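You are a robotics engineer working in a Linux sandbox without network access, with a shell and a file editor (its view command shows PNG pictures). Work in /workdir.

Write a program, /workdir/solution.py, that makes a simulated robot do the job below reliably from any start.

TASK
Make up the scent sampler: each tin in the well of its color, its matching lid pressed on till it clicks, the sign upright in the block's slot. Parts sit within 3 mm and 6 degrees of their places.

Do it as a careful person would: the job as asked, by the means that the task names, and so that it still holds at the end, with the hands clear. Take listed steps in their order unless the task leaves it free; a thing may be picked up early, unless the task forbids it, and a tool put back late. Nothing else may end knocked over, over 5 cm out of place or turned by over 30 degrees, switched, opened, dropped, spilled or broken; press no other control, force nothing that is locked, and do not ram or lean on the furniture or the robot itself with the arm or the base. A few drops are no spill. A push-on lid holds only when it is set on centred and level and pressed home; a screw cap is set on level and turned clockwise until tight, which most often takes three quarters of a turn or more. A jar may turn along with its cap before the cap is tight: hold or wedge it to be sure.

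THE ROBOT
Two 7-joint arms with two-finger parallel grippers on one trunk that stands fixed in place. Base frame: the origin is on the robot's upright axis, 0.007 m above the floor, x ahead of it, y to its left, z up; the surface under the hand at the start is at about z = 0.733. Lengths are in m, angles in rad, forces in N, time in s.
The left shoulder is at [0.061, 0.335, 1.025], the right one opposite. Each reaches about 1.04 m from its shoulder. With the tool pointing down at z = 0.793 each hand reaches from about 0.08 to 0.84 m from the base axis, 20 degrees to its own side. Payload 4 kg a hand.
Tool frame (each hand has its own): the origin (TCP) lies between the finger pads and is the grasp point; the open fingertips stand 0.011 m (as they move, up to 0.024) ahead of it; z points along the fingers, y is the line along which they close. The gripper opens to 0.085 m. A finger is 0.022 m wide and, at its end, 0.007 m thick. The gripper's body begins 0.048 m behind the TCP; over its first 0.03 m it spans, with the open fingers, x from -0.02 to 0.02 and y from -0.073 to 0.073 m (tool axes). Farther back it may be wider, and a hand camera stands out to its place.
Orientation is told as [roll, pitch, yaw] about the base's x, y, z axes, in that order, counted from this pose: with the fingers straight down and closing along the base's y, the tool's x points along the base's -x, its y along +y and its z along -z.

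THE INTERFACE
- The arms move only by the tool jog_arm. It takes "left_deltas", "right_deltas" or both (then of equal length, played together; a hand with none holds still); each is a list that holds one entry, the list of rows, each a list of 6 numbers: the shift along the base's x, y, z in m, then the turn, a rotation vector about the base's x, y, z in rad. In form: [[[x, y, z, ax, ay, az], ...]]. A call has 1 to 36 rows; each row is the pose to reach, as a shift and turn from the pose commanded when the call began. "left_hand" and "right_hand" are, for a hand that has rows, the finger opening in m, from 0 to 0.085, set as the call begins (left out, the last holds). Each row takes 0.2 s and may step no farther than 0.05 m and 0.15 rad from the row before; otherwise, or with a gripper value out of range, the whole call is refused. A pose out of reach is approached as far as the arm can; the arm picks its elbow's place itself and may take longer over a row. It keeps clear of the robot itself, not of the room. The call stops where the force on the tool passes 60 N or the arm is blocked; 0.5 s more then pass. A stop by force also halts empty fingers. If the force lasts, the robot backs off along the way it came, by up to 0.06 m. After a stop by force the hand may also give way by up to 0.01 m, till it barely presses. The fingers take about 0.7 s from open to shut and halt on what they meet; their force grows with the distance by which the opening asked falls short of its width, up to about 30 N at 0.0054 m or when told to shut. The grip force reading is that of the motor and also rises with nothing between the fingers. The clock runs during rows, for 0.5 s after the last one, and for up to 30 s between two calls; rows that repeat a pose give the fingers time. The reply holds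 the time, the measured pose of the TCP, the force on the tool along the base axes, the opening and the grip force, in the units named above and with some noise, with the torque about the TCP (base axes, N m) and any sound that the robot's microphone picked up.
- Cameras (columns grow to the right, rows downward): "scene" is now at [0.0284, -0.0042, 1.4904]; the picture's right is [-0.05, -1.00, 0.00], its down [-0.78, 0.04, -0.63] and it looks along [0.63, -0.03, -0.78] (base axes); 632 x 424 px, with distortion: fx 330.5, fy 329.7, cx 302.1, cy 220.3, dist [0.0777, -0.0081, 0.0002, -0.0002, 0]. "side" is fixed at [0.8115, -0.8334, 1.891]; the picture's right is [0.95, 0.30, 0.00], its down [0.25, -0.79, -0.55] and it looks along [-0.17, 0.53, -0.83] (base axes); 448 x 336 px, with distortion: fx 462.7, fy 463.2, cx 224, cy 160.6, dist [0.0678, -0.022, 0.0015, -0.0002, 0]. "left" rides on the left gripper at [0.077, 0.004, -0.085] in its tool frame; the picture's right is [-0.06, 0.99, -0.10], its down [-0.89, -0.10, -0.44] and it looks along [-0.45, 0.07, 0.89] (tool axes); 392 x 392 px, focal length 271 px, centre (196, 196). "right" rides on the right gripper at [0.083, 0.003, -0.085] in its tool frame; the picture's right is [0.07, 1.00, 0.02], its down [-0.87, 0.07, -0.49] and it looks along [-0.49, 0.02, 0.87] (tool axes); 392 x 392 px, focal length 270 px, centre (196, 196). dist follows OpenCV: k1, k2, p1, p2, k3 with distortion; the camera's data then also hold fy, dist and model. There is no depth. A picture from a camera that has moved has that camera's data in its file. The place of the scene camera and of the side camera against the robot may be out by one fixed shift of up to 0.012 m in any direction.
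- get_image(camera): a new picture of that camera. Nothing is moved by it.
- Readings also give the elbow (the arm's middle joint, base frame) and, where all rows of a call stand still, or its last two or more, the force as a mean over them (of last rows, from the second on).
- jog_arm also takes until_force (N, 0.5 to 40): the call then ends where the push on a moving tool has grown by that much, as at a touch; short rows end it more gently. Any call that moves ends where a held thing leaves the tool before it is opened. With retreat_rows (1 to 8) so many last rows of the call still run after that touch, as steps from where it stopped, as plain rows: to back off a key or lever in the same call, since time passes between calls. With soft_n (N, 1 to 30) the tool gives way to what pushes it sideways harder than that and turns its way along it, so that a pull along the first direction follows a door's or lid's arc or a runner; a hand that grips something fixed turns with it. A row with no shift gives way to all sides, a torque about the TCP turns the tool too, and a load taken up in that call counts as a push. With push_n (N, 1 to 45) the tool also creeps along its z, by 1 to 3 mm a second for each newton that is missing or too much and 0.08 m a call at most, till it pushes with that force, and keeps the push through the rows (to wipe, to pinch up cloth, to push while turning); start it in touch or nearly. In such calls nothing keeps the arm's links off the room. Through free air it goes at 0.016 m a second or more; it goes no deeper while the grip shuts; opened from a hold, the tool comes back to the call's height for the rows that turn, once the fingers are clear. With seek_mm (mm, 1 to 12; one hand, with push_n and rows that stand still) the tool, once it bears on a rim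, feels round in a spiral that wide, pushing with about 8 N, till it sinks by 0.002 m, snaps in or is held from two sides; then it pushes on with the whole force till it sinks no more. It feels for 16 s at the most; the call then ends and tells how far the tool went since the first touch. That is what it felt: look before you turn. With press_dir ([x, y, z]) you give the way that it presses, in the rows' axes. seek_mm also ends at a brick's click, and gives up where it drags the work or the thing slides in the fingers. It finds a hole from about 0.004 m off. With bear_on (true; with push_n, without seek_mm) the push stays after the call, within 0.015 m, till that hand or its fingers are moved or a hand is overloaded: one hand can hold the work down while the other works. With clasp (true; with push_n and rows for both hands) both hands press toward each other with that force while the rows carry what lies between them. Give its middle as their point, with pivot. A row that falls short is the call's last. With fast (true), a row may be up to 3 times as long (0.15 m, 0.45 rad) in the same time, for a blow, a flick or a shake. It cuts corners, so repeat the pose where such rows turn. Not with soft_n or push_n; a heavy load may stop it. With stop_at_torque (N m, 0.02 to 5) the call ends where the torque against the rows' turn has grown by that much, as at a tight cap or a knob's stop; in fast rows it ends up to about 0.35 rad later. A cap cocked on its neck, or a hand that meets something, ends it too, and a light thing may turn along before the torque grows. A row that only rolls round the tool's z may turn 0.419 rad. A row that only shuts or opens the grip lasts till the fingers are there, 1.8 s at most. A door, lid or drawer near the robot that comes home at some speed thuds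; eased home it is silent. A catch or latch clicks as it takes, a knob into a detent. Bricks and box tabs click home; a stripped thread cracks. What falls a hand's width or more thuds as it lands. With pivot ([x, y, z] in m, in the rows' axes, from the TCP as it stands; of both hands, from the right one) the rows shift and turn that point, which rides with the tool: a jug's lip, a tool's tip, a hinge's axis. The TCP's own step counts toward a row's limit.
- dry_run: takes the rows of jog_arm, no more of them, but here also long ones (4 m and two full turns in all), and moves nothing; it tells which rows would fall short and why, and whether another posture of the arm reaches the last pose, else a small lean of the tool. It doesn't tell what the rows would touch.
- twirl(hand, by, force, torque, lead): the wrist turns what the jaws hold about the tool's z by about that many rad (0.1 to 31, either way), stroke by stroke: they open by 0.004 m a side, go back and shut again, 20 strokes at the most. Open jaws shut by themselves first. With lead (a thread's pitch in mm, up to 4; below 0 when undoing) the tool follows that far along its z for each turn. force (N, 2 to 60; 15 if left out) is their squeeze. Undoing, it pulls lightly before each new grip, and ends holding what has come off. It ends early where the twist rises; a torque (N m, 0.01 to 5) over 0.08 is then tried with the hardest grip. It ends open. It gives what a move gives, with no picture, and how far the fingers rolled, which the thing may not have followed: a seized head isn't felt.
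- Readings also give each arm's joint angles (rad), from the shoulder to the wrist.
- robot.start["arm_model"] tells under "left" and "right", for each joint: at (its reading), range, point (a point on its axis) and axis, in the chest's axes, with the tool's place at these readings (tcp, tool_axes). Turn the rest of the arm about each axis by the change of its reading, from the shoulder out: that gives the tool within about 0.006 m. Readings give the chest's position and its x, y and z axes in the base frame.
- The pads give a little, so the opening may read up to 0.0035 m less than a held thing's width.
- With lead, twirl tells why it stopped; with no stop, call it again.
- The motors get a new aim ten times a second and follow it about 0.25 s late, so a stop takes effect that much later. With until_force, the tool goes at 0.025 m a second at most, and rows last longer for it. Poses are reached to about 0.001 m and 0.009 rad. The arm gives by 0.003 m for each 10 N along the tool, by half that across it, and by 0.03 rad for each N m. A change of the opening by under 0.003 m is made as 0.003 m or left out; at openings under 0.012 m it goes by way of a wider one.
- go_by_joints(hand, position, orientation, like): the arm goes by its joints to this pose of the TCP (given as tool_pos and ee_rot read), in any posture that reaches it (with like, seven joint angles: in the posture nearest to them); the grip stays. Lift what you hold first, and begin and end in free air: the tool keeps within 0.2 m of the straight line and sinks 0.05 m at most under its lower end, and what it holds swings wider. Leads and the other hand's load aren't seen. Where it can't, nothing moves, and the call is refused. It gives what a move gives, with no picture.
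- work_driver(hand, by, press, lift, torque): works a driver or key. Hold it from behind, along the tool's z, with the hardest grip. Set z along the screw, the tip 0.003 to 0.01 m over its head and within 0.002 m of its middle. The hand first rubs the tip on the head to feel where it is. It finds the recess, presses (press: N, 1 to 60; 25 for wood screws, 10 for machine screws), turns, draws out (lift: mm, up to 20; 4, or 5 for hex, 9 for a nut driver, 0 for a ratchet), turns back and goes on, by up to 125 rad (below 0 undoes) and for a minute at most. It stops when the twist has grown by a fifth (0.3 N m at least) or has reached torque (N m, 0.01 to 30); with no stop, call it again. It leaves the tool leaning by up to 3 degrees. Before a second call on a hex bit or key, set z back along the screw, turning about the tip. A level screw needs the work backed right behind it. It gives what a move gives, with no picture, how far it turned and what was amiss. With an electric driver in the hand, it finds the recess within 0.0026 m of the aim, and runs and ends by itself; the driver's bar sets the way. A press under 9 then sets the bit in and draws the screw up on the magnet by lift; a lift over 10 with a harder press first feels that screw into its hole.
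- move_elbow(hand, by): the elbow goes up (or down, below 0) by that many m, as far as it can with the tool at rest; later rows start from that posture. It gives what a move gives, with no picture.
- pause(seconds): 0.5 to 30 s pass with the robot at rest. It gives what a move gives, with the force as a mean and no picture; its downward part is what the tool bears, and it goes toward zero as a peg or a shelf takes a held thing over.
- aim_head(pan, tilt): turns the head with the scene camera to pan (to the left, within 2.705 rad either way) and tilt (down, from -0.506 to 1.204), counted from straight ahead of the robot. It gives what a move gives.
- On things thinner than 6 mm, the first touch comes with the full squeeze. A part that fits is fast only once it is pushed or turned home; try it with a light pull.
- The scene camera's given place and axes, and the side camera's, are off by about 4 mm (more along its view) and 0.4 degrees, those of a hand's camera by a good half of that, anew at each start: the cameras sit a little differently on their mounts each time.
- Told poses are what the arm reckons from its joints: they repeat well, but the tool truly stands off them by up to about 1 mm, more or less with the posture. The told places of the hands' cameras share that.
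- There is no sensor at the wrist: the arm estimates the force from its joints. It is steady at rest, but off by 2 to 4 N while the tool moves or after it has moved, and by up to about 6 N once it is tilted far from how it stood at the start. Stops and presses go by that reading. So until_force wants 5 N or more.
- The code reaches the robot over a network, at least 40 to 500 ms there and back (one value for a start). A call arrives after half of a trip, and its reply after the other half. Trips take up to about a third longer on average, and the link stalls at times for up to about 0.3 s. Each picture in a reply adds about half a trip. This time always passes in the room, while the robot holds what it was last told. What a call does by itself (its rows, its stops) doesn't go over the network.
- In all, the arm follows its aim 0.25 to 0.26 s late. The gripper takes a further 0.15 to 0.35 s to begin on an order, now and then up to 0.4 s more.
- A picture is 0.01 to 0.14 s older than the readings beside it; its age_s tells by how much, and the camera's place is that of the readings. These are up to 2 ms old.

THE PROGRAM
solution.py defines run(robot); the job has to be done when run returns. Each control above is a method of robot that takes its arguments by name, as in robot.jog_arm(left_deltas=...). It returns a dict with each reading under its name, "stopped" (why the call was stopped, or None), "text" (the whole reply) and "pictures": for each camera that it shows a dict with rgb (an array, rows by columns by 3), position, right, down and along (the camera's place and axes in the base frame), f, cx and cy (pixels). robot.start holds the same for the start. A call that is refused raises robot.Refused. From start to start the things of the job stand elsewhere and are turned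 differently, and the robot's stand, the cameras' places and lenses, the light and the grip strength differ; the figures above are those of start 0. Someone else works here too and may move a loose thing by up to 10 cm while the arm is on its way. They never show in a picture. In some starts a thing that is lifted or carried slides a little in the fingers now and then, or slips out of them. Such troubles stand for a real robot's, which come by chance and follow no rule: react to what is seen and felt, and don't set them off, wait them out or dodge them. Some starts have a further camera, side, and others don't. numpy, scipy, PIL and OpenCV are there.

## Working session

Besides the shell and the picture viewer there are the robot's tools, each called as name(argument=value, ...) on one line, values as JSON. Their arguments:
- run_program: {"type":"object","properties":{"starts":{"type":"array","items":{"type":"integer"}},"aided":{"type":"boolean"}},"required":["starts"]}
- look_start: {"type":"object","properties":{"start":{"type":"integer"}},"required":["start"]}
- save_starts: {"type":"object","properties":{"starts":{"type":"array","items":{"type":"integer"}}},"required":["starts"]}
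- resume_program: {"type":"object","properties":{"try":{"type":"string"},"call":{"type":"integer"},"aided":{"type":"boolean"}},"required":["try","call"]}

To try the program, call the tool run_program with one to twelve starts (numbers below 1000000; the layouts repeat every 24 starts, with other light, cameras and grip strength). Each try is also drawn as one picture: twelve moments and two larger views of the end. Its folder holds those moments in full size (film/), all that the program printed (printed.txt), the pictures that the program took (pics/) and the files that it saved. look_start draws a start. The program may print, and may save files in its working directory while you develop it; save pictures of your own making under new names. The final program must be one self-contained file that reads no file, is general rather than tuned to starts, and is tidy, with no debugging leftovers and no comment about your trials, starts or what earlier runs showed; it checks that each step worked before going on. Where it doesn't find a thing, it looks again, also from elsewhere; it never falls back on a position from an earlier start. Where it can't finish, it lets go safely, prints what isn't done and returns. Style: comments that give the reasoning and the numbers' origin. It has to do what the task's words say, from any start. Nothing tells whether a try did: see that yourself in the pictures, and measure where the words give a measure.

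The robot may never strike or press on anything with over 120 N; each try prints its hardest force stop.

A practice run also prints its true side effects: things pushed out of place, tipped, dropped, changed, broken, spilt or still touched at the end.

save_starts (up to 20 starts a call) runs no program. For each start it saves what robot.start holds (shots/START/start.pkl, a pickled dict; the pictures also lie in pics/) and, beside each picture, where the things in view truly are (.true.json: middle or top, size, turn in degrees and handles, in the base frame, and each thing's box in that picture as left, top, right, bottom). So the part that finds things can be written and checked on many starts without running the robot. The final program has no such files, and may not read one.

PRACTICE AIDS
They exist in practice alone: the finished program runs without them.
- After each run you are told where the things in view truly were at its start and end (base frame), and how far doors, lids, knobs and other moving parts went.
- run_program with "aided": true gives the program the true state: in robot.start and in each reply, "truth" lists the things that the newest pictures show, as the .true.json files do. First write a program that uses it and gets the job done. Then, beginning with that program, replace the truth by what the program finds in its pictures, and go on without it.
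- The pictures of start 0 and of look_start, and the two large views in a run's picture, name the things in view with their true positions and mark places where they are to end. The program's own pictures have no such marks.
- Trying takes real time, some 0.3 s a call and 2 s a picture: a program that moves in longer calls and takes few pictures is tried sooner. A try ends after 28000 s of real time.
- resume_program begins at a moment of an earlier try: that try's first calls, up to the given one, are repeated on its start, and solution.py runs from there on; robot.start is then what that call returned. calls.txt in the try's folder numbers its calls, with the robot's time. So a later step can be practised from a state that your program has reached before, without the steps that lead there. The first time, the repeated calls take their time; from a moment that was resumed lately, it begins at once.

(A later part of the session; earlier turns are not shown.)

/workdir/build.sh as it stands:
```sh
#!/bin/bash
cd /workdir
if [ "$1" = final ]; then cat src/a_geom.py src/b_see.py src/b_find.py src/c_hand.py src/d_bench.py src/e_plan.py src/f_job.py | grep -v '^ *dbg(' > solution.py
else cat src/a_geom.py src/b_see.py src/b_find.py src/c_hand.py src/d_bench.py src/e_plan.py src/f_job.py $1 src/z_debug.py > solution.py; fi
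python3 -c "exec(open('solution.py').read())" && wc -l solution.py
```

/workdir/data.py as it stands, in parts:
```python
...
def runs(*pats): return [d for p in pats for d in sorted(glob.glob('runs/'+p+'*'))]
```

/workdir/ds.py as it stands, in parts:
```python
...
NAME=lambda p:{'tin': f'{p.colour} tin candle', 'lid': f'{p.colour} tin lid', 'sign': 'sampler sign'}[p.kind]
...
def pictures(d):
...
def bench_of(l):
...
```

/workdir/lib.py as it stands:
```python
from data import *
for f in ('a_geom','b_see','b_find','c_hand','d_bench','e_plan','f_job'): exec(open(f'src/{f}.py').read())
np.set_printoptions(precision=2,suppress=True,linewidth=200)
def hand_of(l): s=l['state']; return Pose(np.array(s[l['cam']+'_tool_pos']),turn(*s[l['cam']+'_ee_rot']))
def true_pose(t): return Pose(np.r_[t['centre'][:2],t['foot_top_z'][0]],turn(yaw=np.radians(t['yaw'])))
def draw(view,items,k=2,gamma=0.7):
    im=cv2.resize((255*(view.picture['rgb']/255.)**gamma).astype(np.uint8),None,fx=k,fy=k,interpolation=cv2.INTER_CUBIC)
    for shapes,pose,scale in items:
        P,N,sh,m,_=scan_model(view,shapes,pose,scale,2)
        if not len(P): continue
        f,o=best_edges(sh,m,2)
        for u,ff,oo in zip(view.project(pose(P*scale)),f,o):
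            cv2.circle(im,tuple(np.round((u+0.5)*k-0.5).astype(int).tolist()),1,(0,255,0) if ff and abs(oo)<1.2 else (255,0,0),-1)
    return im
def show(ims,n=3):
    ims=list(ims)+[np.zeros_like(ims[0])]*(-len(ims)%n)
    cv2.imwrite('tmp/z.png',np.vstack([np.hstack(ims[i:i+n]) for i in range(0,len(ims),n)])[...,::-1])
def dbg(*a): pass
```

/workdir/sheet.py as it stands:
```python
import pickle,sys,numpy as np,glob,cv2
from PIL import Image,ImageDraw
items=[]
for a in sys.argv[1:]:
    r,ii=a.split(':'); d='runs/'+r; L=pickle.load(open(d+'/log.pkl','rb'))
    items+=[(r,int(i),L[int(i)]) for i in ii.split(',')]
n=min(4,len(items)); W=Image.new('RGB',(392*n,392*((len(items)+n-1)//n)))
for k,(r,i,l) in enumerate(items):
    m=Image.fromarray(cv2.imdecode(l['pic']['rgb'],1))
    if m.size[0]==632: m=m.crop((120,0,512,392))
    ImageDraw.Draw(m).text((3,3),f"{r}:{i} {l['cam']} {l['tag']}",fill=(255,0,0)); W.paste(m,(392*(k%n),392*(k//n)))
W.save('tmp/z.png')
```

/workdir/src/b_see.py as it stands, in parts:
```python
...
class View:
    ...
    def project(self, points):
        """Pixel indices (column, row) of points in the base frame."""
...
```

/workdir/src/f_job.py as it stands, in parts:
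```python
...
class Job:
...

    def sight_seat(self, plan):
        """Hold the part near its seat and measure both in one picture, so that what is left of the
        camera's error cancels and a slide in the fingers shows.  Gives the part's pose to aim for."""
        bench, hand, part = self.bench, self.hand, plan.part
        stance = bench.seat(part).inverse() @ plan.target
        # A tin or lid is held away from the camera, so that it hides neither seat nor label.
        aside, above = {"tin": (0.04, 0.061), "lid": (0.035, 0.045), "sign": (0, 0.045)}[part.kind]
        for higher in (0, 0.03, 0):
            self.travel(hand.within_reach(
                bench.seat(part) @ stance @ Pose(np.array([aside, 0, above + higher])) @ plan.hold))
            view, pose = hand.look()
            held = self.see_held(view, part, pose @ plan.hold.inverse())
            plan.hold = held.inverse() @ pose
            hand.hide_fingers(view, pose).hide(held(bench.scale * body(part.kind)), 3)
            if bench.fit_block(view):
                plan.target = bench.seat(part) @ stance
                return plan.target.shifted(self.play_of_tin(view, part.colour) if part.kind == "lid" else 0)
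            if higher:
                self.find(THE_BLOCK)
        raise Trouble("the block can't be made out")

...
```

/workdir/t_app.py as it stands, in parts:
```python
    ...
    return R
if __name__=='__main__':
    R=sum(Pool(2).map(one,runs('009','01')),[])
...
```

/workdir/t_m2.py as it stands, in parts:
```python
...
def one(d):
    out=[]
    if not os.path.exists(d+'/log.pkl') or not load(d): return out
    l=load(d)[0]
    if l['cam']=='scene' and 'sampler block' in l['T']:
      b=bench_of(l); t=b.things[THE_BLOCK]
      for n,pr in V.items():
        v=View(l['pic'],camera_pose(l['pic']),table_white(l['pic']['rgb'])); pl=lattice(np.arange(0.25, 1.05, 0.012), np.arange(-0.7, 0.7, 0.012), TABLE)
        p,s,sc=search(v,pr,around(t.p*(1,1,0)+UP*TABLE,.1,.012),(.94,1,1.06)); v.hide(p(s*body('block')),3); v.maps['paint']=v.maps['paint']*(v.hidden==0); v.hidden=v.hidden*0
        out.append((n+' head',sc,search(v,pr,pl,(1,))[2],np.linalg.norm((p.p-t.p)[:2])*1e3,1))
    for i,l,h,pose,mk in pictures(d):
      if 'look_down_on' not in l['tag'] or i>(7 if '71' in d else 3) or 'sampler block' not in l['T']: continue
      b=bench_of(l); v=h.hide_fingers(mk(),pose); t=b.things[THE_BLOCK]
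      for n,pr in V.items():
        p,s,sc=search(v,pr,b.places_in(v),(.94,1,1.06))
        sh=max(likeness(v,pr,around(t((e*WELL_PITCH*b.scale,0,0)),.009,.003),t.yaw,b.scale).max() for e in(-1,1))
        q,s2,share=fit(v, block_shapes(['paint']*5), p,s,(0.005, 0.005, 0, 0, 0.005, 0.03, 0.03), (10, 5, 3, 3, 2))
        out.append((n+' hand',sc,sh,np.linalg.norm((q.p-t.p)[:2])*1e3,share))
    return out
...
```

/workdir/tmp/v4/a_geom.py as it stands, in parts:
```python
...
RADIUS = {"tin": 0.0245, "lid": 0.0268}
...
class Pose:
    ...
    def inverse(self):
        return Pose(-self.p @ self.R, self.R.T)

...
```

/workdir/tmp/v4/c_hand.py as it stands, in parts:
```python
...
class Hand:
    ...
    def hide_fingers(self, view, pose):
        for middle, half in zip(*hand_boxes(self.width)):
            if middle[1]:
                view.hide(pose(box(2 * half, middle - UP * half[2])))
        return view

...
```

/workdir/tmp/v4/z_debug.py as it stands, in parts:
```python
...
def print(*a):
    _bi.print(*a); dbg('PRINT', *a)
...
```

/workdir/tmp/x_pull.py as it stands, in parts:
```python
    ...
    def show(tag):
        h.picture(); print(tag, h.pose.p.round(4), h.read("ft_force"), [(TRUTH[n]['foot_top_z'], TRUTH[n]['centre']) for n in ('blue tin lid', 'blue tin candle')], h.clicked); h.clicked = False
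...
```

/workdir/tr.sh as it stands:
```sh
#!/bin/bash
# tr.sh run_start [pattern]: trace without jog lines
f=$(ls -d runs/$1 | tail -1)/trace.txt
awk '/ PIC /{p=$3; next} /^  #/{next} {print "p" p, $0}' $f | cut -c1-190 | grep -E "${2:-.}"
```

View /workdir/tmp/z.png

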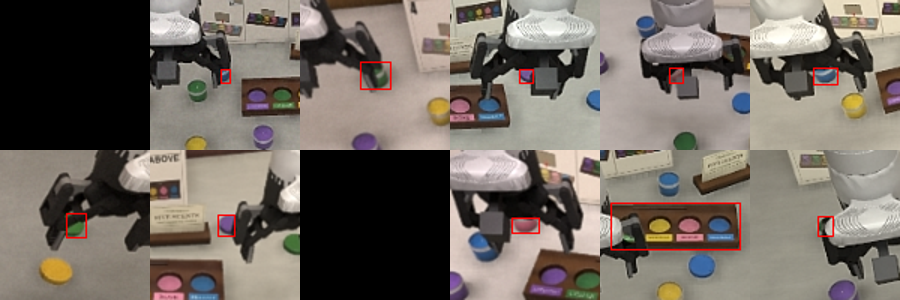

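```bash
cd /workdir && ./build.sh tmp/x_drop.py
```

```text
1569 solution.py
```

run_program(starts=[71,72,76,78,85,92], aided=true)

```text
start 71: the program ran to its end; ended at 2107 s after 931 calls; force stops 0; side effects: none; picture: runs/021_start71/film.png
truly, at the start (base frame, m): sampler block middle [0.655, -0.17, 0.743], turned -98.0 degrees; purple tin candle middle [0.596, 0.106, 0.748], turned -24.0 degrees; green tin candle middle [0.535, -0.031, 0.748], turned 173.0 degrees; yellow tin candle middle [0.474, 0.052, 0.748], turned 177.0 degrees; pink tin candle middle [0.518, 0.159, 0.748], turned -58.0 degrees; blue tin candle middle [0.759, 0.066, 0.748], turned 134.0 degrees; sampler sign middle [0.754, -0.232, 0.778], turned 79.0 degrees; purple tin lid middle [0.791, -0.503, 0.737], turned 153.0 degrees; green tin lid middle [0.576, -0.383, 0.737], turned -104.0 degrees; yellow tin lid middle [0.558, -0.515, 0.737], turned 62.0 degrees; pink tin lid middle [0.477, -0.138, 0.737], turned 103.0 degrees; blue tin lid middle [0.776, -0.406, 0.737], turned -7.0 degrees
truly, at the end (base frame, m): sampler block middle [0.641, -0.168, 0.743], turned -100.0 degrees; purple tin candle middle [0.663, -0.041, 0.762], turned -20.0 degrees; green tin candle middle [0.651, -0.104, 0.762], turned -122.0 degrees; yellow tin candle middle [0.638, -0.167, 0.762], turned -179.0 degrees; pink tin candle middle [0.629, -0.23, 0.762], turned -54.0 degrees; blue tin candle middle [0.71, -0.229, 0.76], turned -178.0 degrees; sampler sign middle [0.683, -0.174, 0.785], turned 80.0 degrees; purple tin lid middle [0.663, -0.041, 0.776], turned 83.0 degrees; green tin lid middle [0.578, -0.06, 0.737], turned -85.0 degrees; yellow tin lid middle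 [0.601, -0.182, 0.774], turned 102.0 degrees; pink tin lid middle [0.629, -0.23, 0.776], turned 124.0 degrees; blue tin lid middle [0.776, -0.406, 0.737], turned -7.0 degrees
Trouble: DROP the green tin 0/5 at [-110, -131, 18] tilt 0
Trouble: DROP the blue tin 4/11 at [-5, 39, 51] tilt 132
Trouble: the blue tin is nowhere to be seen
Trouble: the blue tin is nowhere to be seen
Trouble: the blue tin is nowhere to be seen
Trouble: the blue tin is nowhere to be seen
Trouble: the blue tin is nowhere to be seen
Trouble: DROP the purple lid 3/12 at [80, 135, 21] tilt 40
Trouble: DROP the green lid 6/8 at [-99, -86, 6] tilt 180
Trouble: the green lid doesn't stay put
Trouble: the green lid doesn't stay put
Trouble: the green lid doesn't stay put
Trouble: the green lid sits askew in the fingers
Trouble: the green lid doesn't stay put
Trouble: DROP the yellow lid 6/8 at [22, -30, 43] tilt 31
Trouble: the yellow lid doesn't stay put
Trouble: the yellow lid doesn't stay put
Trouble: the yellow lid doesn't stay put
Trouble: the yellow lid doesn't stay put
Trouble: the yellow lid sits askew in the fingers
Trouble: the sign doesn't go into its place
Trouble: the sign doesn't sit right
Trouble: the sign doesn't sit right
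Trouble: the sign doesn't sit right
Trouble: the sign doesn't sit right
Not in place: the blue tin, the green lid, the yellow lid, the blue lid

start 72: the program ran to its end; ended at 1961 s after 739 calls; force stops 0; side effects: none; picture: runs/021_start72/film.png
truly, at the start (base frame, m): sampler block middle [0.669, -0.144, 0.746], turned -89.0 degrees; purple tin candle middle [0.533, -0.023, 0.751], turned -149.0 degrees; green tin candle middle [0.688, 0.147, 0.751], turned -38.0 degrees; yellow tin candle middle [0.507, 0.134, 0.751], turned -55.0 degrees; pink tin candle middle [0.659, 0.303, 0.751], turned 25.0 degrees; blue tin candle middle [0.759, 0.087, 0.751], turned 55.0 degrees; sampler sign middle [0.834, -0.186, 0.782], turned 82.0 degrees; purple tin lid middle [0.464, -0.294, 0.739], turned 80.0 degrees; green tin lid middle [0.684, -0.434, 0.739], turned -75.0 degrees; yellow tin lid middle [0.621, -0.396, 0.739], turned 136.0 degrees; pink tin lid middle [0.623, -0.474, 0.739], turned 165.0 degrees; blue tin lid middle [0.779, -0.382, 0.739], turned 73.0 degrees
truly, at the end (base frame, m): 
Trouble: DROP the pink tin 5/12 at [-218, 38, 109] tilt 0
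Trouble: the pink tin doesn't stay put
Trouble: the pink tin doesn't stay put
Trouble: the pink tin doesn't stay put
Trouble: the pink tin doesn't stay put
Trouble: the pink tin doesn't stay put
Trouble: DROP the purple lid 2/9 at [147, -206, 6] tilt 0
Trouble: DROP the green lid 1/9 at [291, 9, 6] tilt 0
Trouble: DROP the blue lid 3/5 at [239, 108, 6] tilt 0
Trouble: the blue lid doesn't stay put
Trouble: the blue lid is nowhere to be seen
Trouble: the blue lid is nowhere to be seen
Trouble: the blue lid is nowhere to be seen
Trouble: the block is nowhere to be seen
Not in place: the pink tin, the pink lid, the blue lid

start 76: the program ran to its end; ended at 1436 s after 661 calls; force stops 0; side effects: sampler pink is still touched; picture: runs/021_start76/film.png
truly, at the start (base frame, m): sampler block middle [0.62, -0.101, 0.757], turned -106.0 degrees; purple tin candle middle [0.502, -0.121, 0.762], turned -75.0 degrees; green tin candle middle [0.444, 0.314, 0.762], turned -37.0 degrees; yellow tin candle middle [0.542, 0.277, 0.762], turned 56.0 degrees; pink tin candle middle [0.629, 0.207, 0.762], turned 152.0 degrees; blue tin candle middle [0.401, 0.13, 0.762], turned -130.0 degrees; sampler sign middle [0.764, -0.175, 0.793], turned 79.0 degrees; purple tin lid middle [0.786, -0.417, 0.75], turned 89.0 degrees; green tin lid middle [0.486, -0.2, 0.75], turned -142.0 degrees; yellow tin lid middle [0.486, -0.353, 0.75], turned -158.0 degrees; pink tin lid middle [0.617, -0.328, 0.75], turned 20.0 degrees; blue tin lid middle [0.33, -0.063, 0.75], turned -150.0 degrees; sign rest middle [0.764, -0.175, 0.754], turned -101.0 degrees
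truly, at the end (base frame, m): sampler block middle [0.62, -0.101, 0.757], turned -106.0 degrees; purple tin candle middle [0.553, -0.04, 0.774], turned -111.0 degrees; green tin candle middle [0.637, -0.036, 0.776], turned -37.0 degrees; yellow tin candle middle [0.619, -0.099, 0.776], turned 85.0 degrees; pink tin candle middle [0.17, 0.026, 0.755], turned -116.0 degrees; blue tin candle middle [0.582, -0.229, 0.776], turned -132.0 degrees; sampler sign middle [0.662, -0.113, 0.801], turned 74.0 degrees; purple tin lid middle [0.786, -0.417, 0.75], turned 89.0 degrees; green tin lid middle [0.637, -0.036, 0.791], turned 145.0 degrees; yellow tin lid middle [0.619, -0.099, 0.791], turned -119.0 degrees; pink tin lid middle [0.617, -0.328, 0.75], turned 20.0 degrees; blue tin lid middle [0.582, -0.229, 0.791], turned -154.0 degrees
Trouble: DROP the purple tin 1/5 at [-39, -80, 30] tilt 55
Trouble: the purple tin doesn't stay put
Trouble: the purple tin doesn't stay put
Trouble: the purple tin doesn't stay put
Trouble: the purple tin doesn't stay put
Trouble: the purple tin doesn't stay put
Trouble: DROP the pink tin 9/12 at [103, -390, 26] tilt 90
Trouble: the pink tin doesn't stay put
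Trouble: the pink tin doesn't stay put
Trouble: the pink tin doesn't stay put
Trouble: the right arm stopped in row 2 (right hand): the held thing left the tool; the commanded pose is now the measured one
Trouble: the pink tin doesn't stay put
Trouble: DROP the green lid 0/5 at [70, -65, 26] tilt 54
Trouble: the green lid is nowhere to be seen
Trouble: the green lid doesn't go into its place
Trouble: DROP the yellow lid 4/7 at [71, -9, 33] tilt 0
Trouble: DROP the blue lid 0/8 at [48, -211, 6] tilt 0
Not in place: the purple tin, the pink tin, the purple lid, the pink lid

start 78: the program ran to its end; ended at 1201 s after 647 calls; force stops 0; side effects: none; picture: runs/021_start78/film.png
truly, at the start (base frame, m): sampler block middle [0.649, -0.096, 0.755], turned -104.0 degrees; purple tin candle middle [0.653, 0.325, 0.761], turned 80.0 degrees; green tin candle middle [0.403, 0.093, 0.761], turned -169.0 degrees; yellow tin candle middle [0.397, -0.072, 0.761], turned 93.0 degrees; pink tin candle middle [0.617, 0.131, 0.761], turned 10.0 degrees; blue tin candle middle [0.775, 0.21, 0.761], turned 117.0 degrees; sampler sign middle [0.768, -0.196, 0.792], turned 100.0 degrees; purple tin lid middle [0.487, -0.212, 0.748], turned -151.0 degrees; green tin lid middle [0.625, -0.394, 0.748], turned 20.0 degrees; yellow tin lid middle [0.635, -0.47, 0.748], turned 85.0 degrees; pink tin lid middle [0.348, -0.247, 0.748], turned 154.0 degrees; blue tin lid middle [0.515, -0.041, 0.748], turned -88.0 degrees; sign rest middle [0.768, -0.196, 0.752], turned -80.0 degrees
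truly, at the end (base frame, m): 
Trouble: DROP the purple tin 1/7 at [-234, -32, 19] tilt 0
Trouble: DROP the yellow tin 2/6 at [65, -87, 18] tilt 0
Trouble: DROP the blue tin 5/13 at [-87, 89, 25] tilt 90
Trouble: DROP the purple lid 3/7 at [2, -109, 14] tilt 162
Trouble: the purple lid sits askew in the fingers
Trouble: the purple lid sits askew in the fingers
Trouble: the purple lid sits askew in the fingers
Trouble: the purple lid sits askew in the fingers
Trouble: the purple lid sits askew in the fingers
Trouble: DROP the green lid 2/10 at [132, 112, 16] tilt 157
Trouble: the green lid doesn't go into its place
Trouble: the green lid doesn't go into its place
Trouble: the green lid sits askew in the fingers
Trouble: the green lid sits askew in the fingers
Trouble: the green lid sits askew in the fingers
Not in place: the purple lid, the green lid

start 85: the program ran to its end; ended at 1556 s after 931 calls; force stops 0; side effects: sampler purple was dropped, not set down; picture: runs/021_start85/film.png
truly, at the start (base frame, m): sampler block middle [0.606, -0.167, 0.758], turned -90.0 degrees; purple tin candle middle [0.663, 0.217, 0.763], turned -53.0 degrees; green tin candle middle [0.35, 0.074, 0.763], turned 35.0 degrees; yellow tin candle middle [0.734, 0.035, 0.763], turned -54.0 degrees; pink tin candle middle [0.325, -0.021, 0.763], turned -164.0 degrees; blue tin candle middle [0.73, -0.029, 0.763], turned 20.0 degrees; sampler sign middle [0.765, -0.287, 0.794], turned -57.0 degrees; purple tin lid middle [0.566, -0.429, 0.752], turned -91.0 degrees; green tin lid middle [0.663, -0.545, 0.752], turned -134.0 degrees; yellow tin lid middle [0.385, -0.258, 0.752], turned 70.0 degrees; pink tin lid middle [0.693, -0.439, 0.752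], turned 164.0 degrees; blue tin lid middle [0.424, -0.12, 0.752], turned 167.0 degrees
truly, at the end (base frame, m): sampler block middle [0.606, -0.167, 0.758], turned -90.0 degrees; purple tin candle middle [0.622, 0.071, 0.77], turned -22.0 degrees; green tin candle middle [0.605, -0.101, 0.777], turned 43.0 degrees; yellow tin candle middle [0.605, -0.167, 0.777], turned -119.0 degrees; pink tin candle middle [0.605, -0.232, 0.777], turned -169.0 degrees; blue tin candle middle [0.604, -0.299, 0.777], turned 53.0 degrees; sampler sign middle [0.649, -0.167, 0.802], turned -90.0 degrees; purple tin lid middle [0.566, -0.429, 0.752], turned -91.0 degrees; green tin lid middle [0.605, -0.101, 0.792], turned -138.0 degrees; yellow tin lid middle [0.511, -0.136, 0.752], turned 99.0 degrees; pink tin lid middle [0.605, -0.232, 0.792], turned 143.0 degrees; blue tin lid middle [0.468, -0.206, 0.752], turned -11.0 degrees
Trouble: DROP the purple tin 1/7 at [-237, 17, 24] tilt 90
Trouble: the purple tin doesn't stay put
Trouble: the purple tin doesn't stay put
Trouble: the purple tin doesn't stay put
Trouble: the purple tin doesn't stay put
Trouble: the purple tin doesn't stay put
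Trouble: the left arm stopped in row 1 (left hand): the held thing left the tool; the commanded pose is now the measured one
Trouble: the left arm stopped in row 1 (left hand): the held thing left the tool; the commanded pose is now the measured one
Trouble: DROP the yellow tin 0/6 at [-100, 81, 29] tilt 40
Trouble: DROP the pink tin 6/8 at [48, -23, 44] tilt 0
Trouble: the fingers met something on the way down to the green lid
Trouble: DROP the green lid 3/10 at [149, 28, 45] tilt 32
Trouble: DROP the yellow lid 5/6 at [-29, -95, 7] tilt 180
Trouble: the yellow lid sits askew in the fingers
Trouble: the yellow lid doesn't stay put
Trouble: the yellow lid doesn't stay put
Trouble: the yellow lid doesn't stay put
Trouble: the yellow lid sits askew in the fingers
Trouble: DROP the pink lid 3/6 at [141, 19, 47] tilt 36
Trouble: DROP the blue lid 3/6 at [47, -144, 7] tilt 180
Trouble: the blue lid doesn't go into its place
Trouble: the blue lid doesn't go into its place
Trouble: the blue lid sits askew in the fingers
Trouble: the blue lid doesn't go into its place
Trouble: the blue lid doesn't go into its place
Trouble: the sign doesn't sit right
Not in place: the purple tin, the purple lid, the yellow lid, the blue lid

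start 92: the program ran to its end; ended at 647 s after 379 calls; force stops 0; side effects: none; picture: runs/021_start92/film.png
truly, at the start (base frame, m): sampler block middle [0.642, -0.227, 0.757], turned -102.0 degrees; purple tin candle middle [0.611, 0.135, 0.762], turned -101.0 degrees; green tin candle middle [0.719, -0.013, 0.762], turned 137.0 degrees; yellow tin candle middle [0.734, 0.056, 0.762], turned -6.0 degrees; pink tin candle middle [0.513, -0.087, 0.762], turned 162.0 degrees; blue tin candle middle [0.517, 0.029, 0.762], turned -84.0 degrees; sampler sign middle [0.748, -0.28, 0.794], turned 83.0 degrees; purple tin lid middle [0.726, -0.544, 0.75], turned -125.0 degrees; green tin lid middle [0.589, -0.599, 0.75], turned 108.0 degrees; yellow tin lid middle [0.47, -0.195, 0.75], turned 117.0 degrees; pink tin lid middle [0.518, -0.586, 0.75], turned 152.0 degrees; blue tin lid middle [0.455, -0.344, 0.75], turned -102.0 degrees; sign rest middle [0.748, -0.28, 0.754], turned -97.0 degrees
truly, at the end (base frame, m): sampler block middle [0.642, -0.227, 0.757], turned -102.0 degrees; purple tin candle middle [0.67, -0.091, 0.777], turned -114.0 degrees; green tin candle middle [0.655, -0.159, 0.777], turned 170.0 degrees; yellow tin candle middle [0.64, -0.227, 0.777], turned -18.0 degrees; pink tin candle middle [0.626, -0.294, 0.777], turned 134.0 degrees; blue tin candle middle [0.611, -0.363, 0.777], turned -82.0 degrees; sampler sign middle [0.686, -0.236, 0.803], turned 78.0 degrees; purple tin lid middle [0.67, -0.091, 0.792], turned 171.0 degrees; green tin lid middle [0.655, -0.159, 0.792], turned 81.0 degrees; yellow tin lid middle [0.64, -0.227, 0.792], turned 119.0 degrees; pink tin lid middle [0.626, -0.294,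 0.792], turned -41.0 degrees; blue tin lid middle [0.611, -0.363, 0.792], turned -91.0 degrees
Trouble: DROP the pink tin 5/6 at [111, -16, 46] tilt 0
Trouble: DROP the purple lid 3/12 at [101, 93, 19] tilt 27
Trouble: DROP the pink lid 4/8 at [121, -17, 50] tilt 36
Trouble: DROP the blue lid 3/4 at [108, -11, 60] tilt 4
The sampler is made up.
```

```bash
cd /workdir && ls runs | tail -8 && for r in 85 72 76; do echo == $r; ./tr.sh 021_start$r 'PRINT|SEEN|PLAN|LOCATE fallen' | sed -n '/DROP/,$p' | sed 's/the //; s/\(\.[0-9]\)[0-9]*\([],]\)/\1\2/g' | head -24; done
```

```text
019_start85
019_start92
021_start71
021_start72
021_start76
021_start78
021_start85
021_start92
== 85
p6 PRINT Trouble: DROP purple tin 1/7 at [-237, 17, 24] tilt 90
p6 PLAN purple tin left 1.03 [0.0, -0.0, 180.0] [0.0, -0.0, -180.0] True
p7 LOCATE fallen 0.38
p8 LOCATE fallen 0.55
p8 PLAN purple tin right 8.35 [0.0, -30.0, 71.0] [0.0, 60.0, 140.0] False
p9 LOCATE fallen 0.676
p9 SEEN purple tin [-7.5, -23.9, -0.0] 90.0 ERR [-0.6, 1.7, -0.0] tilt 90
p9 PLAN purple tin left 7.2 [-0.0, 60.0, 68.0] [0.0, -30.0, -105.0] True
p10 LOCATE fallen 0.38
p11 LOCATE fallen 0.73
p11 PLAN purple tin left 6.78 [-0.0, 60.0, 66.0] [0.0, -30.0, 15.0] True
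p12 LOCATE fallen 0.38
p13 LOCATE fallen 0.73
p13 PLAN purple tin left 6.75 [0.0, 60.0, 68.0] [0.0, -30.0, 15.0] True
p14 LOCATE fallen 0.38
p15 LOCATE fallen 0.709
p15 PLAN purple tin left 6.8 [-0.0, 60.0, 65.0] [0.0, -30.0, 15.0] True
p16 LOCATE fallen 0.38
p17 LOCATE fallen 0.75
p17 PRINT Trouble: purple tin doesn't stay put
p17 PLAN purple tin left 8.26 [-0.0, 60.0, 67.0] [0.0, -30.0, 15.0] True
p18 LOCATE fallen 0.38
p19 LOCATE fallen 0.75
p19 PLAN purple tin left 8.26 [-0.0, 60.0, 67.0] [0.0, -30.0, 15.0] True
== 72
p18 PRINT Trouble: DROP pink tin 5/12 at [-218, 38, 109] tilt 0
p18 PLAN pink tin left 3.75 [0.0, 20.0, 120.0] [0.0, 20.0, 121.0] True
p19 LOCATE fallen 0.38
p20 LOCATE fallen 0.38
p21 PLAN pink tin right 3.19 [0.0, 20.0, 180.0] [0.0, 20.0, 91.0] True
p22 LOCATE fallen 0.38
p23 LOCATE fallen 0.381
p23 PLAN pink tin left 11.0 [15.0, -0.0, -163.0] [-0.0, 60.0, 60.0] False
p24 LOCATE fallen 0.38
p25 LOCATE fallen 0.38
p26 PLAN pink tin right 3.19 [0.0, 20.0, 180.0] [0.0, 20.0, 91.0] True
p27 LOCATE fallen 0.38
p28 LOCATE fallen 0.38
p29 PLAN pink tin right 3.19 [0.0, 20.0, 180.0] [0.0, 20.0, 91.0] True
p30 LOCATE fallen 0.38
p31 LOCATE fallen 0.38
p32 PLAN pink tin right 3.19 [0.0, 20.0, 180.0] [0.0, 20.0, 91.0] True
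p33 LOCATE fallen 0.38
p34 LOCATE fallen 0.38
p35 PRINT Trouble: pink tin doesn't stay put
p35 PLAN pink tin right 3.19 [0.0, 20.0, 180.0] [0.0, 20.0, 91.0] True
p36 LOCATE fallen 0.38
p37 LOCATE fallen 0.38
p38 PLAN pink tin right 3.19 [0.0, 20.0, 180.0] [0.0, 20.0, 91.0] True
== 76
p5 PRINT Trouble: DROP purple tin 1/5 at [-39, -80, 30] tilt 55
p5 PLAN purple tin left 0.77 [0.0, -0.0, 180.0] [0.0, -0.0, 179.0] True
p7 LOCATE fallen 0.38
p8 LOCATE fallen 0.388
p8 PLAN purple tin left 12.63 [0.0, -0.0, 163.0] [0.0, 60.0, -120.0] False
p9 LOCATE fallen 0.38
p10 LOCATE fallen 0.38
p11 PLAN purple tin left 0.78 [0.0, -0.0, 165.0] [0.0, -0.0, 179.0] True
p12 LOCATE fallen 0.38
p13 LOCATE fallen 0.38
p14 PLAN purple tin left 0.78 [0.0, -0.0, 165.0] [0.0, -0.0, 179.0] True
p15 LOCATE fallen 0.38
p16 LOCATE fallen 0.38
p17 PLAN purple tin left 0.78 [0.0, -0.0, 165.0] [0.0, -0.0, 179.0] True
p18 LOCATE fallen 0.38
p19 LOCATE fallen 0.38
p20 PLAN purple tin left 0.78 [0.0, -0.0, 165.0] [0.0, -0.0, 179.0] True
p21 LOCATE fallen 0.38
p22 LOCATE fallen 0.38
p23 PRINT Trouble: purple tin doesn't stay put
p23 PLAN purple tin left 0.78 [0.0, -0.0, 165.0] [0.0, -0.0, 179.0] True
p24 LOCATE fallen 0.38
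p25 LOCATE fallen 0.38
p26 PLAN purple tin left 0.78 [0.0, -0.0, 165.0] [0.0, -0.0, 179.0] True
```

```bash
cd /workdir && for r in 71 72 76 78 85; do ./tr.sh 021_start$r 'DROP' | sed "s/^/$r /; s/PRINT Trouble: DROP the//"; done; python3 sheet.py 021_start85:9,10,11 021_start72:19,20 021_start76:7,8,9
```

```text
71 p9  green tin 0/5 at [-110, -131, 18] tilt 0
71 p26  blue tin 4/11 at [-5, 39, 51] tilt 132
71 p85  purple lid 3/12 at [80, 135, 21] tilt 40
71 p103  green lid 6/8 at [-99, -86, 6] tilt 180
71 p164  yellow lid 6/8 at [22, -30, 43] tilt 31
72 p18  pink tin 5/12 at [-218, 38, 109] tilt 0
72 p115  purple lid 2/9 at [147, -206, 6] tilt 0
72 p124  green lid 1/9 at [291, 9, 6] tilt 0
72 p137  blue lid 3/5 at [239, 108, 6] tilt 0
76 p5  purple tin 1/5 at [-39, -80, 30] tilt 55
76 p106  pink tin 9/12 at [103, -390, 26] tilt 90
76 p156  green lid 0/5 at [70, -65, 26] tilt 54
76 p184  yellow lid 4/7 at [71, -9, 33] tilt 0
76 p193  blue lid 0/8 at [48, -211, 6] tilt 0
78 p6  purple tin 1/7 at [-234, -32, 19] tilt 0
78 p19  yellow tin 2/6 at [65, -87, 18] tilt 0
78 p32  blue tin 5/13 at [-87, 89, 25] tilt 90
78 p53  purple lid 3/7 at [2, -109, 14] tilt 162
78 p75  green lid 2/10 at [132, 112, 16] tilt 157
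85 p6  purple tin 1/7 at [-237, 17, 24] tilt 90
85 p70  yellow tin 0/6 at [-100, 81, 29] tilt 40
85 p79  pink tin 6/8 at [48, -23, 44] tilt 0
85 p101  green lid 3/10 at [149, 28, 45] tilt 32
85 p119  yellow lid 5/6 at [-29, -95, 7] tilt 180
85 p167  pink lid 3/6 at [141, 19, 47] tilt 36
85 p176  blue lid 3/6 at [47, -144, 7] tilt 180
```

View /workdir/tmp/z.png

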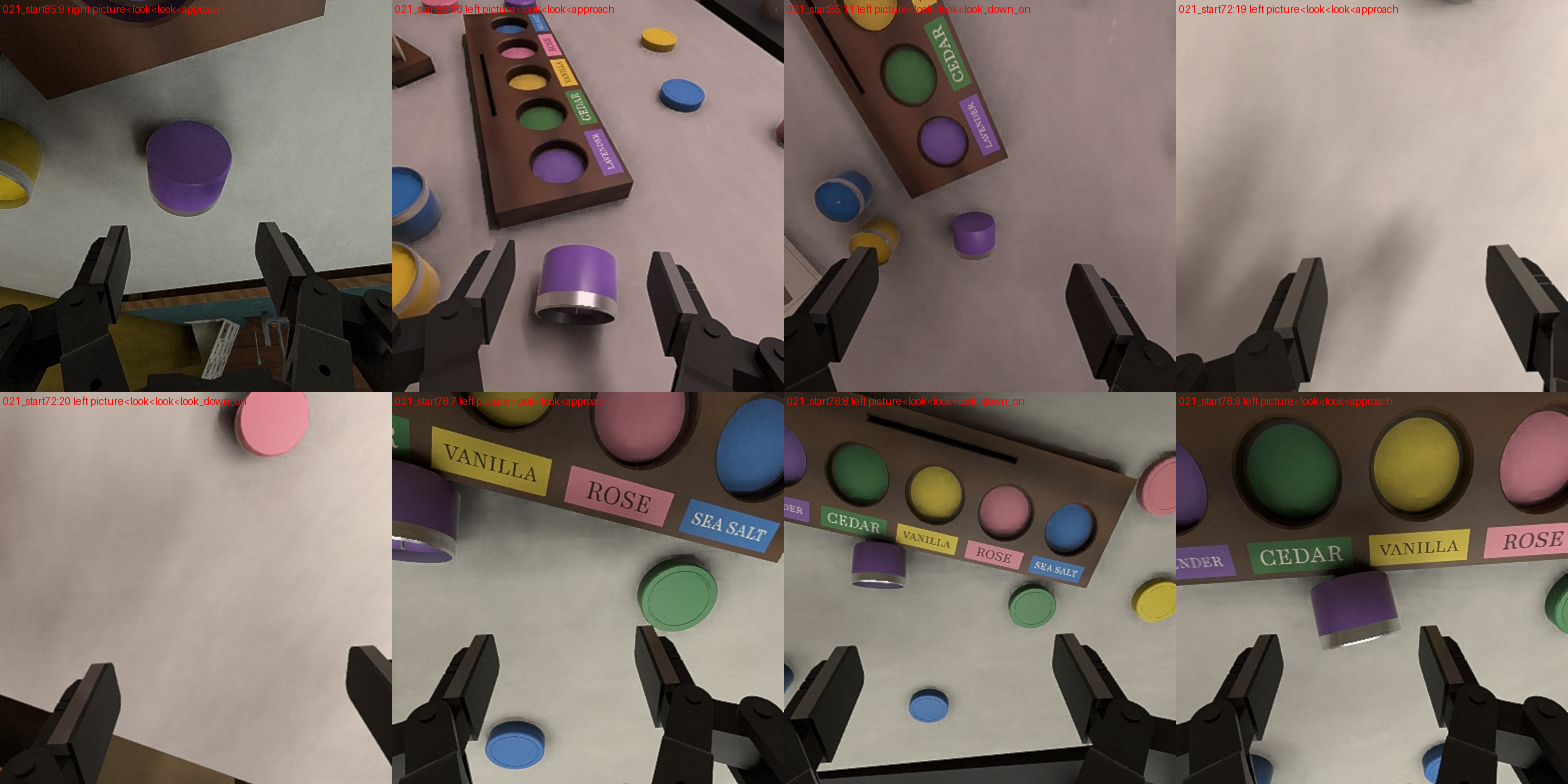

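```bash
cd /workdir && cat > t_fall.py <<'E'
# cases: hand pictures with a tilted/raised tin or lid well in view
import sys
from ds import *
def cases(*pats):
    for d in runs(*pats):
        if not os.path.exists(d+'/log.pkl'): continue
        prev=[]
        for i,l,h,pose,mk in pictures(d):
            if 'sampler block' not in l['T'] or 'sight_seat' in l['tag']: continue
            b=bench_of(l); cam=pose@h.mount
            for p in [p for p in b.things if p.kind in RADIUS]:
                t=l['T'][NAME(p)]
                if NAME(p) not in l['fresh'] or t['tilt']<8: continue
                c=cam.inverse()(t['centre'])
                if c[2]<0 or np.abs(c[:2]/c[2]).max()>0.56: continue
                key=(p,np.r_[t['centre'],cam.p,cam.R[:,2]*.1])
                if any(k[0]==p and np.abs(k[1]-key[1]).max()<.012 for k in prev): continue
                prev.append(key)
                yield d[5:]+f':{i}',p,t,b,(lambda h=h,mk=mk,pose=pose,w=dict(l['state']): (setattr(h,'reply',w),h.hide_fingers(mk(),pose))[1])
def crop(v,t,im=None,k=1):
    u=v.project(np.array(t['centre']))*k; r=k*271*.045/v.camera.inverse()(t['centre'])[2]
    im=(255*np.clip(v.rgb/1.2,0,1)**.7).astype(np.uint8) if im is None else im
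    return cv2.warpAffine(im,np.array([[70/r,0,70-u[0]*70/r],[0,70/r,70-u[1]*70/r]]),(140,140),flags=cv2.INTER_AREA)
if __name__=='__main__':
    ims=[]
    C=[c for c in cases('021') if c[1].kind==sys.argv[1]]; print(len(C))
    for tag,p,t,b,mk in C[::int(sys.argv[2])]:
        im=crop(mk(),t); cv2.putText(im,f"{tag[9:]} {t['tilt']}",(1,10),0,.38,(255,0,0)); ims.append(im)
    show(ims,11)
E
OMP_NUM_THREADS=1 python3 t_fall.py lid 3
```

```text
104
```

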